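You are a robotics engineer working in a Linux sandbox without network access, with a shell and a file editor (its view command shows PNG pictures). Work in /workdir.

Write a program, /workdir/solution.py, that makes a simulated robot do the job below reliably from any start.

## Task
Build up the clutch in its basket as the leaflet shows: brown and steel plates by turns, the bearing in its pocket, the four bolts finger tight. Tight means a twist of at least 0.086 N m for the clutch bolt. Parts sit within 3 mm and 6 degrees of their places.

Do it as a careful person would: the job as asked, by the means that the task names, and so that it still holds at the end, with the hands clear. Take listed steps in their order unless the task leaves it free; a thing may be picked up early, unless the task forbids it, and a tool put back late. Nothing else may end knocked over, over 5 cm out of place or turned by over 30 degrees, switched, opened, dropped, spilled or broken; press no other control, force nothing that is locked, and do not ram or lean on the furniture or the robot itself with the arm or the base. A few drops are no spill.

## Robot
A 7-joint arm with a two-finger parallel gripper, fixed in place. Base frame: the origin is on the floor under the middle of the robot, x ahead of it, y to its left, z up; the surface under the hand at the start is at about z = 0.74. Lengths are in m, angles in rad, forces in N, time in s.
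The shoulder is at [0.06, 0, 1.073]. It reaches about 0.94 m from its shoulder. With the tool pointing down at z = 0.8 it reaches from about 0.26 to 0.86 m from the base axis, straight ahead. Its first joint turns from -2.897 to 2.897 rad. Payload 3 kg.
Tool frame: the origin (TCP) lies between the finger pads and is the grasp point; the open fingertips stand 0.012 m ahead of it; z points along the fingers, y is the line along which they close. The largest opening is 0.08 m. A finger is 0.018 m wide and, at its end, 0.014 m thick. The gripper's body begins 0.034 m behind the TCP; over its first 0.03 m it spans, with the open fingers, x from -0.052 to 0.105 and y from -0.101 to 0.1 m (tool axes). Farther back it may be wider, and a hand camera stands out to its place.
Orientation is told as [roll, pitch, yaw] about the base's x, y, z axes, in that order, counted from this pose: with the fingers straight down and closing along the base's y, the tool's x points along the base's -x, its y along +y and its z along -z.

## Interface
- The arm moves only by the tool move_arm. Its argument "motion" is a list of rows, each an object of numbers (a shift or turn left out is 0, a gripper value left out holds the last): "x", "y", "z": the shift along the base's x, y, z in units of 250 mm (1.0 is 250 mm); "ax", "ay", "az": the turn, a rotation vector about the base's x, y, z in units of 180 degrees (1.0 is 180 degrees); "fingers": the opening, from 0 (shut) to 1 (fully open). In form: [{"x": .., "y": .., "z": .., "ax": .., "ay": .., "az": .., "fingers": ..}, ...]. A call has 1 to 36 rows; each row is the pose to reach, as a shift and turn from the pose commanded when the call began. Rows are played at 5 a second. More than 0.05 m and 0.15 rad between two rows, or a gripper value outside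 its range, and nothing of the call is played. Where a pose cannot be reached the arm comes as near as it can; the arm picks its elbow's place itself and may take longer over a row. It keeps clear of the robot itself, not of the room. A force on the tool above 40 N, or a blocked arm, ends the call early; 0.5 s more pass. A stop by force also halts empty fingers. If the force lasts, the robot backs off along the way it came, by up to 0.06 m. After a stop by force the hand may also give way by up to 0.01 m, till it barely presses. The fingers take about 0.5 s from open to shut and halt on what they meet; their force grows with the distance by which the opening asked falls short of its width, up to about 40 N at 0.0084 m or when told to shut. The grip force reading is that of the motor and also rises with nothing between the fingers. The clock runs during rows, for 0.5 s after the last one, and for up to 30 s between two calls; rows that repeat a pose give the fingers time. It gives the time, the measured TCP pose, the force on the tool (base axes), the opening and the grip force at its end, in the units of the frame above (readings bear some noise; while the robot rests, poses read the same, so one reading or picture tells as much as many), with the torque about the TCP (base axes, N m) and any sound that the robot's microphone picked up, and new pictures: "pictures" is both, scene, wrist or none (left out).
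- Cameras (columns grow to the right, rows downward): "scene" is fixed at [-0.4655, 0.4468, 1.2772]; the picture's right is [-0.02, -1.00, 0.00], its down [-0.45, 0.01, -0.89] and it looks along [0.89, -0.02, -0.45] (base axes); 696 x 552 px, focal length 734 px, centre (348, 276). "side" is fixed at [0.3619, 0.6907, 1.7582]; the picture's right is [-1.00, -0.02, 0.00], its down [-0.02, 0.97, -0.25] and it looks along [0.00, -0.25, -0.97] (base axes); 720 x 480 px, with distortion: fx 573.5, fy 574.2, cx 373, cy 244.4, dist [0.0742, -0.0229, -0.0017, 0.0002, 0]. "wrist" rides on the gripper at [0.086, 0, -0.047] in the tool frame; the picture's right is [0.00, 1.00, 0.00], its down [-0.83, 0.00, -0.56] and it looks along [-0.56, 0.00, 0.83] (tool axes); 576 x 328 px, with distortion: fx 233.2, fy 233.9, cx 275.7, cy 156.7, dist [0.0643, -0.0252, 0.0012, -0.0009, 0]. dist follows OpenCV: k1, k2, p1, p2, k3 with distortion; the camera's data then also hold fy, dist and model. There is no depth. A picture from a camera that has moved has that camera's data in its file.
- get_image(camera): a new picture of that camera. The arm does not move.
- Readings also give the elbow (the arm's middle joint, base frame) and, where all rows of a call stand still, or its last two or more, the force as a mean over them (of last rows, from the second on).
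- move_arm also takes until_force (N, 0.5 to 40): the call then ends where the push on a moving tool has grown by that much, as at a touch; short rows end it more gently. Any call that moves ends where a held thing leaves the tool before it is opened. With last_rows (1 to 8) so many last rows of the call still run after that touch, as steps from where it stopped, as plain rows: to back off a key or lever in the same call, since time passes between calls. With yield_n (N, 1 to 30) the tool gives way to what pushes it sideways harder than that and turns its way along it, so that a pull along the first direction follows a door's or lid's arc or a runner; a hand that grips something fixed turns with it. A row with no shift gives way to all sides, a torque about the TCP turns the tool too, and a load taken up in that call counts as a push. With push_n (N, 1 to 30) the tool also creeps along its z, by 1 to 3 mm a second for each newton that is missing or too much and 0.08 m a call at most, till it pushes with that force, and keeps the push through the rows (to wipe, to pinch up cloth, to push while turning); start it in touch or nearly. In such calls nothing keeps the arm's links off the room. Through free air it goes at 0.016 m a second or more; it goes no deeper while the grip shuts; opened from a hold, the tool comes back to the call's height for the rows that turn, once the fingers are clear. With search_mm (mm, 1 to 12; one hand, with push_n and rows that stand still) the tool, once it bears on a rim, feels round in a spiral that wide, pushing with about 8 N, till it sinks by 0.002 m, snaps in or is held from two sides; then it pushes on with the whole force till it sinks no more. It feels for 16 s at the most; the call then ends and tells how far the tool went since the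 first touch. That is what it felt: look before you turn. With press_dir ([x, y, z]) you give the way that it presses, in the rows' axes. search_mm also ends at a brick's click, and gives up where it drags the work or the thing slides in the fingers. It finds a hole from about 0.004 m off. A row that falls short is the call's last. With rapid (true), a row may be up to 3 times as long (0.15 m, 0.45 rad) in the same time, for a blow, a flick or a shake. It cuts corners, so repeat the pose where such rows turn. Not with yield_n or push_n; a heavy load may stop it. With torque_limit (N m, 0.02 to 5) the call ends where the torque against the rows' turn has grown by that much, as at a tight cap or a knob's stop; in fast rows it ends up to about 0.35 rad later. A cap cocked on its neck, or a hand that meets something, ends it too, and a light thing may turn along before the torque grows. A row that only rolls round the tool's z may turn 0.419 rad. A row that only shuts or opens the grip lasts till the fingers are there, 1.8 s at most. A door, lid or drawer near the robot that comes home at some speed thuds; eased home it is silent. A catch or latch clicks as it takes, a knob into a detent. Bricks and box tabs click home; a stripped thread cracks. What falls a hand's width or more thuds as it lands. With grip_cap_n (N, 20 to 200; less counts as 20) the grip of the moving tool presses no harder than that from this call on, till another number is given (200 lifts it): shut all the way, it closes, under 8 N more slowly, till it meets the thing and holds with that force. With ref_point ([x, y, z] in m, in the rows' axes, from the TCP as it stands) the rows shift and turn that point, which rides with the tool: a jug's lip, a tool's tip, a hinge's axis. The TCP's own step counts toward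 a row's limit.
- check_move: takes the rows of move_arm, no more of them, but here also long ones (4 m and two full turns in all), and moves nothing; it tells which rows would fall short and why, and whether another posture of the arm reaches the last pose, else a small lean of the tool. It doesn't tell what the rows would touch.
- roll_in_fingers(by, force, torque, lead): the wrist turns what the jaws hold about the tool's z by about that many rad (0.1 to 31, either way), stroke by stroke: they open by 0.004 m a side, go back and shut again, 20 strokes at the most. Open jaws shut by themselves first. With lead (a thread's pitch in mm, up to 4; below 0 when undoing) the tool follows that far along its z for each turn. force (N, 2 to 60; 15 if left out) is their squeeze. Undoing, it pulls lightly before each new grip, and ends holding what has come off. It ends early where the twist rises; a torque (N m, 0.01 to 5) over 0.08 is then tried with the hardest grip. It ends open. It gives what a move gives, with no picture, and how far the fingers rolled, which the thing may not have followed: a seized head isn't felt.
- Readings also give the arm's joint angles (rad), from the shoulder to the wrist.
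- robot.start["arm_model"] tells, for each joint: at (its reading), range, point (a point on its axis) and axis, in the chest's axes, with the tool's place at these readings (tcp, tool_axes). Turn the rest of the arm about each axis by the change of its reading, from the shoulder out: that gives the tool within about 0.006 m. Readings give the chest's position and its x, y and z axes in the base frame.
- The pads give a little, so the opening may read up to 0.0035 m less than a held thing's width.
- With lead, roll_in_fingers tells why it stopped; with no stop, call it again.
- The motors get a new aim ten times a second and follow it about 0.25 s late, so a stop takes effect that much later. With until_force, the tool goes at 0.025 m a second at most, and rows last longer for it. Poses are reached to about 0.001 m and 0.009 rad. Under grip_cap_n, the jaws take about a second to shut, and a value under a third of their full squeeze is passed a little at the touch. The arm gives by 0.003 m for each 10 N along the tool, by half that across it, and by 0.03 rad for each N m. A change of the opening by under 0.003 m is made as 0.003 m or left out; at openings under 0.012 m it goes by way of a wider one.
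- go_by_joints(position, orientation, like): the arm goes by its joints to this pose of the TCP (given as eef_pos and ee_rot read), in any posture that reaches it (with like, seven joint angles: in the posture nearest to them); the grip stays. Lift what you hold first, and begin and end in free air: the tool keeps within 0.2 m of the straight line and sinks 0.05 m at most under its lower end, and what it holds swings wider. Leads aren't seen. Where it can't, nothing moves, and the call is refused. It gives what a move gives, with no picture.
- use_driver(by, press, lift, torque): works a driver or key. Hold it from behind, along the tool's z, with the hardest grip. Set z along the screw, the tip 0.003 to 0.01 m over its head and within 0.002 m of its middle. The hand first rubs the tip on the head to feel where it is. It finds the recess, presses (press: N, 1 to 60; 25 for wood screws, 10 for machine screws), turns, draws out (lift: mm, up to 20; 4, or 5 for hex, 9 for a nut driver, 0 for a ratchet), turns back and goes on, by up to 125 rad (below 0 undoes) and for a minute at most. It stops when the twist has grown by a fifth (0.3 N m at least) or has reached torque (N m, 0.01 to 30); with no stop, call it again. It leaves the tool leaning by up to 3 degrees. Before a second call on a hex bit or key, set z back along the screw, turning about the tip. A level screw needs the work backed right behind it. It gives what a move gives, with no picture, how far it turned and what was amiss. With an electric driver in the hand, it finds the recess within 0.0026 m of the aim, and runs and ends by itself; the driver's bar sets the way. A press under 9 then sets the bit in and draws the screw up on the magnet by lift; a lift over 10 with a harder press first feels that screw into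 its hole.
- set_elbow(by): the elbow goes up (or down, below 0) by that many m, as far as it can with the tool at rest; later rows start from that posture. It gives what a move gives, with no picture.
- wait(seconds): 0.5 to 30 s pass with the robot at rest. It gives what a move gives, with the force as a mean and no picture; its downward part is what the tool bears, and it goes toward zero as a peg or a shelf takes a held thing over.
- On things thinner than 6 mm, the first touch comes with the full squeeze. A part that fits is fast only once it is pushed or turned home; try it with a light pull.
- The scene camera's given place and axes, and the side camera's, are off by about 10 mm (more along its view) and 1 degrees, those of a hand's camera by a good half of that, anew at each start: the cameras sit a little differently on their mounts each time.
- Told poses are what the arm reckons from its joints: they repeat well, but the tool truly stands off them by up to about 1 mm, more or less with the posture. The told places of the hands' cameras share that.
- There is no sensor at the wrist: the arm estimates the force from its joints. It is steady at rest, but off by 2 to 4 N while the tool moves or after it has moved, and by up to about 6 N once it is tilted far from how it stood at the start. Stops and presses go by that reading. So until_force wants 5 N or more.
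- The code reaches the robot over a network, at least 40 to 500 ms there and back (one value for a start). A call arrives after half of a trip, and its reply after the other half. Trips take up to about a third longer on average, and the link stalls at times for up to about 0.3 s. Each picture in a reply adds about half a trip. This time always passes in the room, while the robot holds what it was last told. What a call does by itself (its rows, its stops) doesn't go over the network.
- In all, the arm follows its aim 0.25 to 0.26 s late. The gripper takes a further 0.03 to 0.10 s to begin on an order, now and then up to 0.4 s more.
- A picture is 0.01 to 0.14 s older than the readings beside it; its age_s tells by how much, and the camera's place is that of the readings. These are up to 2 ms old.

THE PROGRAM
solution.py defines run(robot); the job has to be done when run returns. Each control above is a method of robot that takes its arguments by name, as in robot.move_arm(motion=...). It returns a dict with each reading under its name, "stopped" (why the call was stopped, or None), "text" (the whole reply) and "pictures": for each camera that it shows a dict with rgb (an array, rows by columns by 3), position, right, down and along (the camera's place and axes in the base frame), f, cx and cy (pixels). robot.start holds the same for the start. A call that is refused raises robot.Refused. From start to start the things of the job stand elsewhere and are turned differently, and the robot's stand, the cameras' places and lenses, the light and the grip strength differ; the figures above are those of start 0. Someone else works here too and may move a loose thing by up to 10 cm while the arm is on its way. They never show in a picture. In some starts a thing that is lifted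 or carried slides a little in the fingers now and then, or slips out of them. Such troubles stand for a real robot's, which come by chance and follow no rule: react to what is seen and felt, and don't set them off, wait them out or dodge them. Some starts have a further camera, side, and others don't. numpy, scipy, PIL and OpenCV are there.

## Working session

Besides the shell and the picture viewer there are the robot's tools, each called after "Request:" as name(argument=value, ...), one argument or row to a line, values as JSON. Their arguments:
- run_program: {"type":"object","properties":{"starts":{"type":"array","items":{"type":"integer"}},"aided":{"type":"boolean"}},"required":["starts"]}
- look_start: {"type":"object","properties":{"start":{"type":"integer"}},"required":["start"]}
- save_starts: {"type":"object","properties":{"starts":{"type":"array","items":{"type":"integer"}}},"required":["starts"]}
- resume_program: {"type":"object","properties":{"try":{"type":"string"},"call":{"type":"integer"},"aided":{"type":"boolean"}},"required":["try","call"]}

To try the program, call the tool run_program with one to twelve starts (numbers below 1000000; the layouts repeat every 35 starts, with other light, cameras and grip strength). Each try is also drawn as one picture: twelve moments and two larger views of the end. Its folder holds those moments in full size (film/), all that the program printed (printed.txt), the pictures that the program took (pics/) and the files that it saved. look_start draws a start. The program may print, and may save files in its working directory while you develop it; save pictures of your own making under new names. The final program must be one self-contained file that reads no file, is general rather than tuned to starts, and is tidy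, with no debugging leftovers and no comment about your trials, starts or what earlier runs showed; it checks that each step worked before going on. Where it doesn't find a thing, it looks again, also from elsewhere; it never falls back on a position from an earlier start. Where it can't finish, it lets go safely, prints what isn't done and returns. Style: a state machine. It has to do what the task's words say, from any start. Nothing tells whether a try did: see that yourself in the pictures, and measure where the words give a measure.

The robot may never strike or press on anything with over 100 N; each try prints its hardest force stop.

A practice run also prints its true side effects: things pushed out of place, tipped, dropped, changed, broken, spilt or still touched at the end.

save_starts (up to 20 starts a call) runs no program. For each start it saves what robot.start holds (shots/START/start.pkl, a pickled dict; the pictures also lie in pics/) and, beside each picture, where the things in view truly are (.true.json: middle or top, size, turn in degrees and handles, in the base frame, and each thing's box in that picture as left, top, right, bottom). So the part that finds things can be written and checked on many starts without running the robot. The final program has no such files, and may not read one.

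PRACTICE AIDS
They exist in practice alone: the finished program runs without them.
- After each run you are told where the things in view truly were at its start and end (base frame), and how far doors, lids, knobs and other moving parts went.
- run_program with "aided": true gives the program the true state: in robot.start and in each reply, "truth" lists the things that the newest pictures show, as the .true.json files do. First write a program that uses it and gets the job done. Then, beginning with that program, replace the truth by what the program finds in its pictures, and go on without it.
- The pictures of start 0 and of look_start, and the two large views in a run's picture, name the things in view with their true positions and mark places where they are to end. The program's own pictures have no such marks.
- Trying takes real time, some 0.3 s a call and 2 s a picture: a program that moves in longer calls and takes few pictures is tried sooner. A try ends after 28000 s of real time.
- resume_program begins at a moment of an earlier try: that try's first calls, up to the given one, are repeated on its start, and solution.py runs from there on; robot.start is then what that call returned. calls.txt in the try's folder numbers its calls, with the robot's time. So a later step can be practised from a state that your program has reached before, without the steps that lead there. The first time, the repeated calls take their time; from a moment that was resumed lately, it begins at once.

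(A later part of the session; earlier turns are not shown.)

View /workdir/v/a.png

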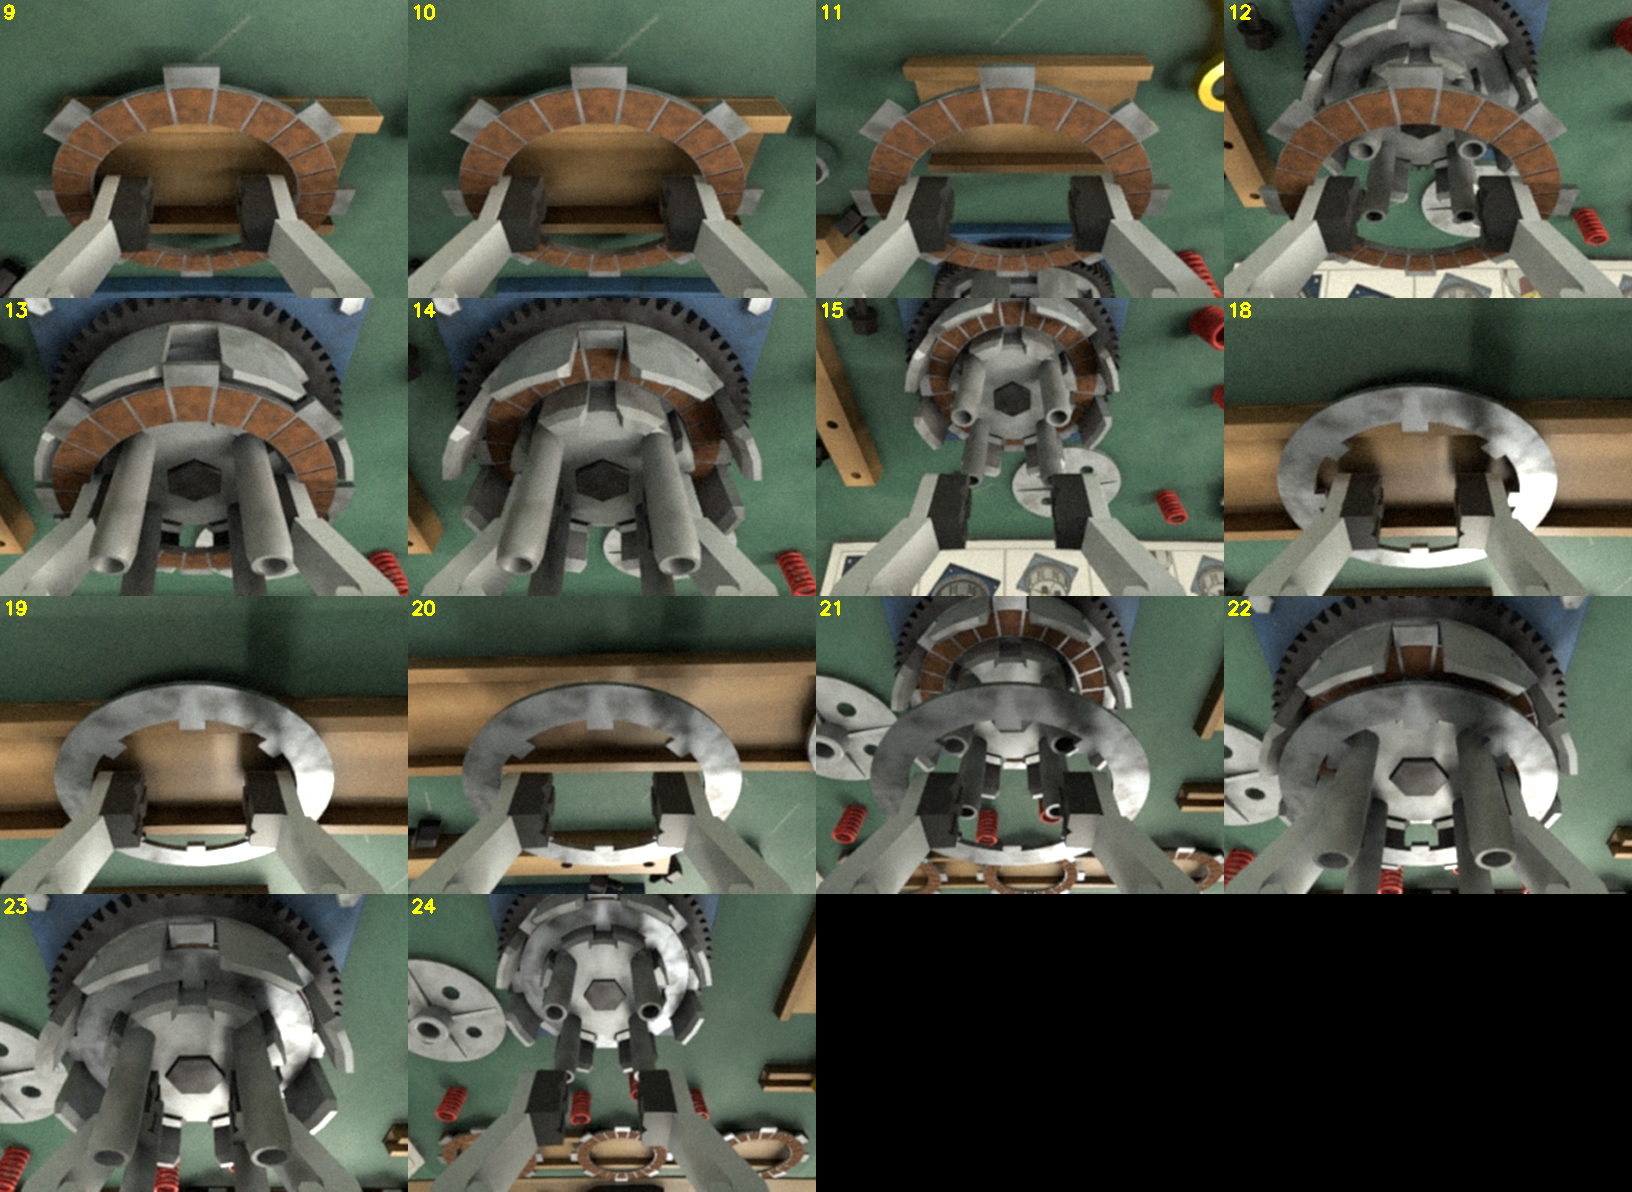

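```bash
cd /workdir; ls; ls dev dev/src runs; cat dev/src/a_geometry.py dev/src/b_shapes.py
```

```text
dev
pics
runs
shots
solution.py
start0
v
dev:
S.py
_all.py
ba0.py
build.py
col0.py
common.py
dimfit.py
dims1.py
dims2.py
dims3.py
last.sh
lib0.py
log.py
sheet.py
src
t1.py
t2.py
x1.py
x2.py

dev/src:
a_geometry.py
b_shapes.py
c_parts.py
d_vision.py
f_arm.py

runs:
003_start0
004_start0
005_start1
005_start3
006_start0
"""Builds up the clutch in its basket, in the order of the leaflet.

The hand camera finds the parts by their colours and measures them by fitting
outline models to the edges in its pictures.  A state machine takes each part
through the same states: find, pick, check the hold, fit, verify.
"""
import itertools
from dataclasses import dataclass, field

import cv2
import numpy as np
from scipy import ndimage
from scipy.optimize import least_squares
from scipy.spatial.transform import Rotation

MM = 0.001
DEG = np.pi / 180
X, Y, Z = np.eye(3)


# ---------------------------------------------------------------- geometry

def turn(vector):
    return Rotation.from_rotvec(vector).as_matrix()


def turn_vector(matrix):
    return Rotation.from_matrix(matrix).as_rotvec()


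def length(vector):
    return np.linalg.norm(vector, axis=-1)


def unit(vector):
    return vector / np.maximum(length(vector), 1e-12)[..., None]


def wrap(angle, period=2 * np.pi):
    return (angle + period / 2) % period - period / 2


def heading(vector):
    return np.arctan2(vector[1], vector[0])


def level(angle):
    """Level unit vector(s) with the given heading."""
    return np.stack([np.cos(angle), np.sin(angle), np.zeros_like(angle)], axis=-1)


def angle_between(a, b):
    return np.arctan2(length(np.cross(a, b)), np.dot(a, b))


def swing(a, b):
    """The shortest rotation that takes direction a to direction b."""
    return turn(unit(np.cross(a, b)) * angle_between(a, b))


def apart(a, b):
    """Distance as seen from above."""
    return length((np.asarray(a) - b)[..., :2])


class Pose:
    """A rigid placement.  pose @ pose chains them, pose(points) places points."""

    def __init__(self, p=(0, 0, 0), R=np.eye(3)):
        self.p = np.array(p, float)
        self.R = np.array(R, float)

    def __matmul__(self, other):
        return Pose(self(other.p), self.R @ other.R)

    def __call__(self, points):
        return np.asarray(points) @ self.R.T + self.p

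    def inverse(self):
        return Pose(-self.R.T @ self.p, self.R.T)

    def shifted(self, shift):
        return Pose(self.p + shift, self.R)

    def nudged(self, step):
        return Pose(self.p + step[:3], turn(step[3:]) @ self.R)

    def spun(self, angle):
        """Turned about its own z axis."""
        return Pose(self.p, self.R @ turn(Z * angle))

    def step_from(self, other):
        return np.r_[self.p - other.p, turn_vector(self.R @ other.R.T)]

    @property
    def axis(self):
        return self.R[:, 2]

    @property
    def yaw(self):
        return heading(self.R[:, 0])

    @property
    def tilt(self):
        return angle_between(self.axis, Z)


def flat_pose(p, yaw=0.0):
    return Pose(p, turn(Z * yaw))


def hand_turn(yaw, lean=0.0):
    """Tool axes: fingers down, the camera facing `yaw`; lean > 0 raises the camera."""
    return turn(Z * yaw) @ np.diag([-1.0, 1.0, -1.0]) @ turn(Y * lean)


class Solid:
    """A convex body, as the planes that bound it."""

    def __init__(self, normals, offsets):
        self.normals, self.offsets = np.asarray(normals, float), np.asarray(offsets, float)

    def placed(self, pose):
        normals = self.normals @ pose.R.T
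        return Solid(normals, self.offsets + normals @ pose.p)

    def distance(self, points):
        """A lower bound of the points' distance; negative inside."""
        return (points @ self.normals.T - self.offsets).max(axis=-1)

    def hides(self, points, eye):
        height = points @ self.normals.T - self.offsets + 0.3 * MM
        rate = (eye - points) @ self.normals.T
        crossing = -height / np.where(np.abs(rate) < 1e-12, 1e-12, rate)
        enter = np.where(rate < 0, crossing, 0).max(axis=1)
        leave = np.where(rate >= 0, crossing, 1).min(axis=1)
        return np.maximum(enter, 0) < leave


def prism(radius, bottom, top, centre=(0, 0, 0), sides=16):
    normals = level(np.arange(sides) * 2 * np.pi / sides)
    return Solid(np.vstack([normals, Z, -Z]), np.r_[radius + normals @ centre, top, -bottom])


def block(low, high):
    return Solid(np.vstack([np.eye(3), -np.eye(3)]), np.r_[high, -np.array(low)])


def arc(radius, centre=(0, 0, 0), start=0.0, end=2 * np.pi, count=24):
    """Points and outward normals of an arc; it runs clockwise round a hole."""
    radial = level(start + (end - start) * (np.arange(count) + 0.5) / count)
    return np.stack([centre + radius * radial, np.sign(end - start) * radial], axis=1)


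def hole(radius, centre=(0, 0, 0), count=16):
    return arc(radius, centre, 2 * np.pi, 0.0, count)


def line(a, b, count=4):
    """Points and outward normals of a straight edge that has the body on its left."""
    a, b = np.r_[a, 0], np.r_[b, 0]
    points = a + np.outer((np.arange(count) + 1) / (count + 1), b - a)
    return np.stack([points, np.tile(unit(np.cross(b - a, Z)), (count, 1))], axis=1)


def mirrored(*curves):
    curve = np.concatenate(curves)
    return np.concatenate([curve, curve * [1, -1, 1]])


def repeated(times, *curves):
    curve = np.concatenate(curves)
    return np.concatenate([curve @ turn(Z * 2 * np.pi * k / times).T for k in range(times)])


class Shape:
    """The edges of a thing in its own axes.

    rims are (curve, height, facing): edges between a side and a face that looks
    up (1) or down (-1).  barrels are (centre, radius, bottom, top): cylinders,
    whose outline depends on where they are seen from.  solids hide edges.
    Without creases, only the silhouette counts.
    """

    def __init__(self, rims, barrels=(), solids=(), creases=True):
        self.points = np.concatenate([curve[:, 0] + Z * z for curve, z, _ in rims])
        self.sides = np.concatenate([curve[:, 1] for curve, _, _ in rims])
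        self.faces = np.concatenate([np.tile(Z * up, (len(curve), 1)) for curve, _, up in rims])
        self.barrels, self.solids, self.creases = barrels, solids, creases

    def outline(self, eye):
        """Edge points seen from `eye`, their tangents, and their way out of the body."""
        side_seen = np.sum((eye - self.points) * self.sides, axis=1) > 0
        face_seen = np.sum((eye - self.points) * self.faces, axis=1) > 0
        seen = side_seen | face_seen if self.creases else side_seen ^ face_seen
        points, tangents = [self.points[seen]], [np.cross(Z, self.sides[seen])]
        outward = [((self.sides + self.faces) * (side_seen ^ face_seen)[:, None])[seen]]
        for centre, radius, bottom, top in self.barrels:
            if apart(eye, centre) > radius:
                spread = np.arccos(radius / apart(eye, centre))
                for radial in level(heading(eye - centre) + np.array([-spread, spread])):
                    heights = np.linspace(bottom, top, 10)[1:-1]
                    points.append(centre + radius * radial + np.outer(heights, Z))
                    tangents.append(np.tile(Z, (len(heights), 1)))
                    outward.append(np.tile(radial, (len(heights), 1)))
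        points, tangents, outward = map(np.concatenate, (points, tangents, outward))
        seen = np.ones(len(points), bool)
        for solid in self.solids:
            seen &= ~solid.hides(points, eye)
            if not self.creases:
                seen &= ~solid.hides(points, 2 * points - eye)
        return points[seen], tangents[seen], outward[seen]
```

```bash
cd /workdir/dev; cat src/c_parts.py src/d_vision.py
```

```text
# ------------------------------------------------------- the clutch's parts

POSTS = 25 * MM * level((45 + 90 * np.arange(4)) * DEG)
POST_RADIUS, POST_TOP = 5 * MM, 78.4 * MM
WALL_TOP, HUB_TOP = 50 * MM, 41 * MM
BASE_HALF = 61.7 * MM
BOLT_TIP, BOLT_FLANGE, BOLT_TOP = -12.3 * MM, 1.5 * MM, 10.5 * MM   # from under the flange
ORIGIN = np.zeros(3)


def basket_shape():
    sides = repeated(4, mirrored(line((BASE_HALF, 20 * MM), (BASE_HALF, BASE_HALF), 10)))
    heads = repeated(4, arc(3.8 * MM, (54 * MM, 54 * MM, 0), count=8))
    walls = repeated(8, arc(51.1 * MM, start=12.5 * DEG, end=32.5 * DEG, count=7))
    tops = repeated(4, arc(POST_RADIUS, POSTS[0], count=14), hole(3.03 * MM, POSTS[0], 12))
    wall = block((0.0445, -0.0115, 0.02), (0.0495, 0.0115, 0.0495))
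    solids = [prism(0.058, 0.008, 0.018), prism(0.0495, 0.018, 0.021), prism(0.031, 0.02, 0.04)]
    solids += [prism(4.5 * MM, 0.04, POST_TOP, post, 8) for post in POSTS]
    solids += [wall.placed(flat_pose(ORIGIN, (22.5 + 45 * k) * DEG)) for k in range(8)]
    rims = [(sides, 7.5 * MM, 1), (heads, 11.2 * MM, 1), (walls, WALL_TOP, 1),
            (walls, 19 * MM, -1), (tops, POST_TOP, 1)]
    return Shape(rims, [(post, POST_RADIUS, 0.052, POST_TOP) for post in POSTS], solids)


def brown_plate_shape():
    return Shape([(repeated(
        8, arc(45.8 * MM, start=11 * DEG, end=34 * DEG, count=6),
        arc(33.4 * MM, start=45 * DEG, end=0, count=7),
        line((51.4 * MM, -6.9 * MM), (51.4 * MM, 6.9 * MM)),
        mirrored(line((46 * MM, -6.9 * MM), (51 * MM, -6.9 * MM), 3))), 0, 1)])


def steel_plate_shape():
    return Shape([(repeated(
        8, arc(45 * MM, end=45 * DEG, count=9),
        arc(33.7 * MM, start=35.5 * DEG, end=9.5 * DEG, count=5),
        line((30.2 * MM, 3.65 * MM), (30.2 * MM, -3.65 * MM), 3),
        mirrored(line((30.3 * MM, -3.65 * MM), (32.8 * MM, -3.65 * MM), 3))), 0, 1)])


def pressure_plate_shape():
    face = np.r_[arc(45.2 * MM, count=60), repeated(4, hole(5.5 * MM, POSTS[0]))]
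    boss = np.r_[arc(12 * MM), hole(7 * MM)]
    return Shape([(face, 0, 1), (boss, 13.1 * MM, 1)], solids=[prism(11.3 * MM, 0, 13 * MM)])


def lifter_shape():
    end = 24.9 * MM * X
    arm = np.r_[arc(9.6 * MM, end, -90 * DEG, 90 * DEG, 10), hole(5.4 * MM, end, 12),
                mirrored(line((16 * MM, -9.6 * MM), (25 * MM, -9.6 * MM), 3))]
    face = repeated(4, arm @ turn(Z * 45 * DEG).T, arc(17.6 * MM, start=-0.2, end=0.2, count=3))
    return Shape([(np.r_[face, hole(13.2 * MM)], 0, 1), (hole(8.7 * MM), -4.2 * MM, 1)])


def bearing_shape():
    return Shape([(np.r_[arc(12.8 * MM), hole(10.7 * MM, count=24), arc(7.5 * MM, count=16),
                         hole(4.7 * MM)], 0, 1)])


def spring_shape():
    outer, inner = arc(8.2 * MM), hole(6.2 * MM)
    rims = [(np.r_[outer, inner], 11 * MM * up, up) for up in (1, -1)]
    return Shape(rims, [(ORIGIN, 8.27 * MM, -12 * MM, 12 * MM)], [prism(7.8 * MM, -0.011, 0.011)])


def bolt_shape():
    head, flange, shank = 6.7 * MM, 8 * MM, 2.9 * MM
    rims = [(arc(head), BOLT_TOP, 1), (arc(flange), BOLT_FLANGE - 0.5 * MM, 1),
            (arc(flange), 0, -1), (arc(2.3 * MM, count=12), BOLT_TIP, -1)]
    barrels = [(ORIGIN, head, BOLT_FLANGE, BOLT_TOP), (ORIGIN, shank, BOLT_TIP, 0)]
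    solids = [prism(radius - 0.2 * MM, low, high) for _, radius, low, high in barrels]
    return Shape(rims, barrels, solids + [prism(flange - 0.3 * MM, 0, BOLT_FLANGE)], creases=False)


BASKET = basket_shape()


# ------------------------------------------------------------------ seeing

FINGERTIP = 12 * MM                # ahead of the TCP
FINGER_WIDTH, FINGER_THICKNESS = 18 * MM, 14 * MM
FINGER_SECTIONS = MM * np.array([  # z, half width, inner and outer face beyond the opening
    [12, 9, 0, 14], [-8, 9, 0, 15], [-8, 9, 7, 16], [-26, 10.5, 17, 26], [-36, 10.5, 12, 26]])
EDGE_CHANNELS = np.array([[1 / 3, 1 / 3, 1 / 3], [1.0, -1.0, 0.0], [0.0, -1.0, 1.0]])


def finger_sections(opening, side):
    """Corners of the cross sections of a finger, in tool axes."""
    return np.array([[[x, side * (opening / 2 + y), z] for x in (-half, half) for y in faces]
                     for z, half, *faces in FINGER_SECTIONS])


def ramp(value, none, full):
    return np.clip((value - none) / (full - none), 0, 1)


def bench_colour(rgb):
    """Log colour of the green bench in a picture: the reference for all other colours."""
    log = np.log(cv2.blur(rgb, (5, 5))[::3, ::3].reshape(-1, 3) + 4)
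    over_red, over_blue = log[:, 1] - log[:, 0], log[:, 1] - log[:, 2]
    green = (over_red + over_blue > 0.3) & (over_red > 0.1) & (over_blue > 0)
    return np.median(log[green] if green.sum() > 50 else log, axis=0)


class Colours:
    """How far (0 to 1) pixels have each of the colours that occur on the bench."""

    def __init__(self, rgb, reference):
        log = np.log(np.maximum(rgb, 0) + 4) - reference
        self.r, self.b = log[..., 0] - log[..., 1], log[..., 2] - log[..., 1]
        self.light = log[..., 1]

    def green(self):
        return ramp(np.hypot(self.r, self.b), 0.2, 0.1)

    def blue(self):
        return ramp(self.b - 0.8 * self.r, 0.05, 0.18) * ramp(self.b, 0.14, 0.24)

    def grey(self):
        neutral = ramp(np.hypot(self.r - 0.27, self.b - 0.15), 0.2, 0.09)
        return neutral * ramp(self.light, -0.55, -0.3)

    def black(self):
        return ramp(self.light, -0.15, -0.5) * ramp(np.abs(self.r - 0.32), 0.27, 0.14) \
            * ramp(np.abs(self.b - 0.14), 0.24, 0.12)

    def gold(self):
        return ramp(-self.b - 1.3 * self.r, -0.36, -0.22) * ramp(self.r, 0.12, 0.22)

    def brown(self):
        return ramp(self.r - self.b, 0.25, 0.42) * ramp(self.r, 0.9, 0.75) * (1 - self.gold())

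    def red(self):
        return ramp(self.r + self.b, 0.55, 0.95)


class View:
    """A picture of the hand camera, with the pose and opening of the hand."""

    def __init__(self, picture, tool, opening, mount):
        self.rgb = picture["rgb"].astype(np.float32)
        self.smooth = cv2.GaussianBlur(self.rgb, (0, 0), 0.6)
        self.reference = bench_colour(self.rgb)
        self.focal = np.array([picture["f"], picture.get("fy", picture["f"])])
        self.centre = np.array([picture["cx"], picture["cy"]])
        self.distortion = np.array(picture.get("dist", np.zeros(5)), float)
        self.tool, self.opening = tool, opening
        self.set_mount(mount)

    def set_mount(self, mount):
        self.camera = self.tool @ mount
        covered = np.zeros(self.rgb.shape[:2], np.uint8)
        for side in (-1, 1):
            corners = self.project(self.tool(finger_sections(self.opening, side)))
            for pair in zip(corners, corners[1:]):
                hull = cv2.convexHull(np.vstack(pair).round().astype(np.int32))
                cv2.fillConvexPoly(covered, hull, 1)
        covered[[0, -1]] = covered[:, [0, -1]] = 1
        self.clear = 1 - cv2.dilate(covered, np.ones((5, 5), np.uint8))

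    def project(self, points):
        local = (points - self.camera.p) @ self.camera.R
        depth = np.maximum(local[..., 2], 1e-4)
        x, y = local[..., 0] / depth, local[..., 1] / depth
        k1, k2, p1, p2, k3 = self.distortion
        r2 = np.minimum(x * x + y * y, 2.6)
        gain = 1 + r2 * (k1 + r2 * (k2 + r2 * k3)) + 2 * np.clip(p1 * y + p2 * x, -0.1, 0.1)
        pixels = np.stack([x * gain + p2 * r2, y * gain + p1 * r2], axis=-1) * self.focal
        return np.clip(pixels + self.centre, -9999, 9999)

    def sample(self, image, pixels, method=cv2.INTER_LINEAR):
        grid = pixels.reshape(-1, *pixels.shape[-2:]).astype(np.float32)
        return cv2.remap(image, grid, None, method).reshape(pixels.shape[:-1] + image.shape[2:])

    def shows(self, pixels):
        return self.sample(self.clear, pixels, cv2.INTER_NEAREST) > 0

    def colours_at(self, points):
        """The colours seen towards points of the room, and which points are in view."""
        pixels = self.project(points)
        return Colours(self.sample(self.smooth, pixels), self.reference), self.shows(pixels)


@dataclass
class Edges:
    """Model points paired with the picture edges found beside them."""
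    view: View
    points: np.ndarray
    normals: np.ndarray
    targets: np.ndarray
    weights: np.ndarray

    def errors(self, pose):
        return np.sum((self.targets - self.view.project(pose(self.points))) * self.normals, axis=1)

    def slopes(self, pose):
        """How far each point moves across its edge for a nudge of the pose."""
        camera, points = self.view.camera, pose(self.points)
        local = (points - camera.p) @ camera.R
        along = -np.sum(self.normals * local[:, :2], axis=1) / local[:, 2]
        shift = np.c_[self.normals, along] * (self.view.focal[0] / local[:, 2:]) @ camera.R.T
        return np.c_[shift, np.cross(points - pose.p, shift)]


def seen_outline(view, shape, pose, covers=()):
    """The outline that a view can show: model points, pixels, normals, which bound the body."""
    points, tangents, outward = shape.outline(pose.inverse()(view.camera.p))
    pixels = view.project(pose(points))
    along = view.project(pose(points + tangents * 1e-4)) - pixels
    normals = unit(along[:, ::-1] * [1, -1])
    way_out = np.sum((view.project(pose(points + outward * 1e-4)) - pixels) * normals, axis=1)
    normals[way_out < 0] *= -1
    seen = view.shows(pixels)
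    for solid in covers:
        seen &= ~solid.hides(pose(points), view.camera.p)
    return points[seen], pixels[seen], normals[seen], way_out[seen] != 0


def find_edges(view, shape, pose, reach, covers=(), colour=None):
    """Looks up to `reach` pixels across the outline for the most fitting edges."""
    points, pixels, normals, bounding = seen_outline(view, shape, pose, covers)
    if not len(points):
        return Edges(view, points, normals, pixels, np.zeros(0))
    steps = np.arange(-reach - 1.5, reach + 1.6, 0.5)
    across = pixels[:, None] + steps[:, None] * normals[:, None]
    along = (normals[:, ::-1] * [1, -1])[:, None]
    profile = sum(view.sample(view.smooth, across + k * along) for k in (-1, 0, 1)) / 3
    brightness = profile.mean(axis=(1, 2))[:, None] + 20
    rise = length((profile[:, 3:-1] - profile[:, 1:-3]) @ EDGE_CHANNELS.T) / brightness
    before, peak, after = rise[:, :-2], rise[:, 1:-1], rise[:, 2:]
    merit = np.where((peak >= before) & (peak > after), peak ** 2 / (peak ** 2 + 0.06 ** 2), 0)
    if colour is not None:
        likeness = colour(Colours(profile, view.reference))
        drop = likeness[:, :-6] - likeness[:, 6:]
        merit[bounding] *= np.clip(0.15 + 3 * drop[bounding], 0, 1)
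    best = np.argmax(merit * np.exp(-0.5 * (steps[3:-3] / reach) ** 2), axis=1)
    chosen = np.arange(len(points)), best
    bend = np.minimum(before[chosen] - 2 * peak[chosen] + after[chosen], -1e-9)
    offset = steps[3:-3][best] + np.clip(0.25 * (before[chosen] - after[chosen]) / bend, -0.5, 0.5)
    return Edges(view, points, normals, pixels + offset[:, None] * normals, merit[chosen])


@dataclass
class Fit:
    pose: Pose
    quality: float            # share of the visible outline that lies on edges
    count: int                # outline points in view
    information: np.ndarray   # inverse covariance of the pose, from the pictures alone


def spread(xy, z, tilt, yaw):
    """Uncertainty of a pose, in mm and degrees."""
    return np.array([xy * MM, xy * MM, z * MM, tilt * DEG, tilt * DEG, yaw * DEG])


def fit_shape(views, shape, guess, doubt, reaches=(5, 3, 2, 1.5), covers=(), colour=None):
    """Moves a shape from `guess`, which is uncertain by `doubt`, onto the edges in the views."""
    pose, prior = guess, np.diag(doubt ** -2.0)
    for reach in reaches:
        found = [find_edges(view, shape, pose, reach, covers, colour) for view in views]
        merits = np.concatenate([edges.weights for edges in found])
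        for tolerance in reach * np.array([1.0, 0.6, 0.4, 0.4]):
            errors = np.concatenate([edges.errors(pose) for edges in found])
            slopes = np.concatenate([edges.slopes(pose) for edges in found])
            weights = merits / (1 + (errors / tolerance) ** 2) ** 2 / (0.5 * reach) ** 2
            information = slopes.T @ (slopes * weights[:, None])
            pull = slopes.T @ (weights * errors) - prior @ pose.step_from(guess)
            pose = pose.nudged(np.linalg.solve(information + prior, pull))
    quality = np.sum(merits * np.exp(-0.5 * (errors / 0.7) ** 2)) / max(len(merits), 20)
    return Fit(pose, float(quality), len(merits), information)


def slide_onto_edges(view, shape, guess, reach, covers=()):
    """Shifts a pose across the view, by up to `reach` pixels, to where its outline fits best."""
    _, pixels, normals, _ = seen_outline(view, shape, guess, covers)
    if not len(pixels):
        return guess
    channels = np.log(cv2.GaussianBlur(view.rgb, (0, 0), 1.2) + 20) @ EDGE_CHANNELS.T
    slopes = [slope.astype(np.float32) for slope in np.gradient(channels, axis=(1, 0))]
    steps = np.arange(-reach, reach + 0.1, 1.5)
    shifts = np.array(list(itertools.product(steps, steps)))
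    rise = length(sum(view.sample(slope, shifts[:, None] + pixels) * normals[:, [axis]]
                      for axis, slope in enumerate(slopes)))
    best = shifts[np.argmax(np.mean(rise / (rise + 0.04), axis=1))]
    depth = view.camera.inverse()(guess(shape.points.mean(axis=0)))[2]
    return guess.shifted(view.camera.R[:, :2] @ (best / view.focal * depth))


class Plan:
    """A level grid of points in the room, on which pictures are compared with stencils."""

    def __init__(self, frame, half_x, half_y, cell):
        self.frame, self.cell = frame, cell
        self.local = self.grid(half_x, half_y)
        self.points = frame(self.local)

    def grid(self, *halves):
        x, y = (np.arange(-round(h / self.cell), round(h / self.cell) + 1) for h in halves)
        return np.stack(np.broadcast_arrays(x[:, None], y, 0), axis=-1) * self.cell

    def means(self, values, weights, stencil):
        """The weighted mean of `values` under a stencil, for each place of its middle."""
        kernel = (stencil / stencil.sum()).astype(np.float32)
        total, weight = (cv2.filter2D(layer.astype(np.float32), -1, kernel,
                                      borderType=cv2.BORDER_CONSTANT)
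                         for layer in (values * weights, weights))
        return total / np.maximum(weight, 0.6)


def find_basket(view, height):
    """The best place for a square blue base under a round grey body, and how well it fits."""
    plan = Plan(flat_pose([*view.tool.p[:2], height + 7 * MM]), 0.45, 0.45, 2.5 * MM)
    colours, seen = view.colours_at(plan.points)
    blue, green = colours.blue(), colours.green()
    patch = plan.grid(0.11, 0.11)
    body = plan.means(np.maximum(colours.grey(), colours.black()), seen, length(patch) < 0.055)
    best = 0.0, None
    for yaw in np.arange(0, 90, 3) * DEG:
        square = np.abs(patch @ turn(Z * yaw)).max(axis=-1) - BASE_HALF
        corners = plan.means(blue - green, seen, (square < 0) & (length(patch) > 0.063))
        border = plan.means(green - blue, seen, (square > 0) & (square < 10 * MM))
        score = body * np.maximum(corners, 0) * np.maximum(border, 0)
        if score.max() > best[0]:
            place = plan.points.reshape(-1, 3)[score.argmax()]
            best = float(score.max()), flat_pose([*place[:2], height], yaw)
    return best


def solve_mount(views, fits, mount, basket, told):
    """The camera's mount and the basket's pose that explain the fits of several views best."""
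    seen = [view.camera.inverse() @ fit.pose for view, fit in zip(views, fits)]
    arm_noise = np.diag(spread(0.3, 0.3, 0.08, 0.08) ** 2)
    scales = [np.linalg.cholesky(np.linalg.inv(np.linalg.inv(fit.information) + arm_noise)).T
              for fit in fits]

    def errors(step):
        trial_mount, trial_basket = mount.nudged(step[:6]), basket.nudged(step[6:])
        terms = [scale @ (view.tool @ trial_mount @ pose).step_from(trial_basket)
                 for view, pose, scale in zip(views, seen, scales)]
        return np.concatenate([*terms, trial_mount.step_from(told) / spread(6, 6, 0.7, 0.7),
                               trial_basket.axis[:2] / (0.03 * DEG)])

    step = least_squares(errors, np.zeros(12), x_scale=MM, loss="soft_l1", f_scale=2.0).x
    basket = basket.nudged(step[6:])
    return mount.nudged(step[:6]), flat_pose(basket.p, basket.yaw)
```

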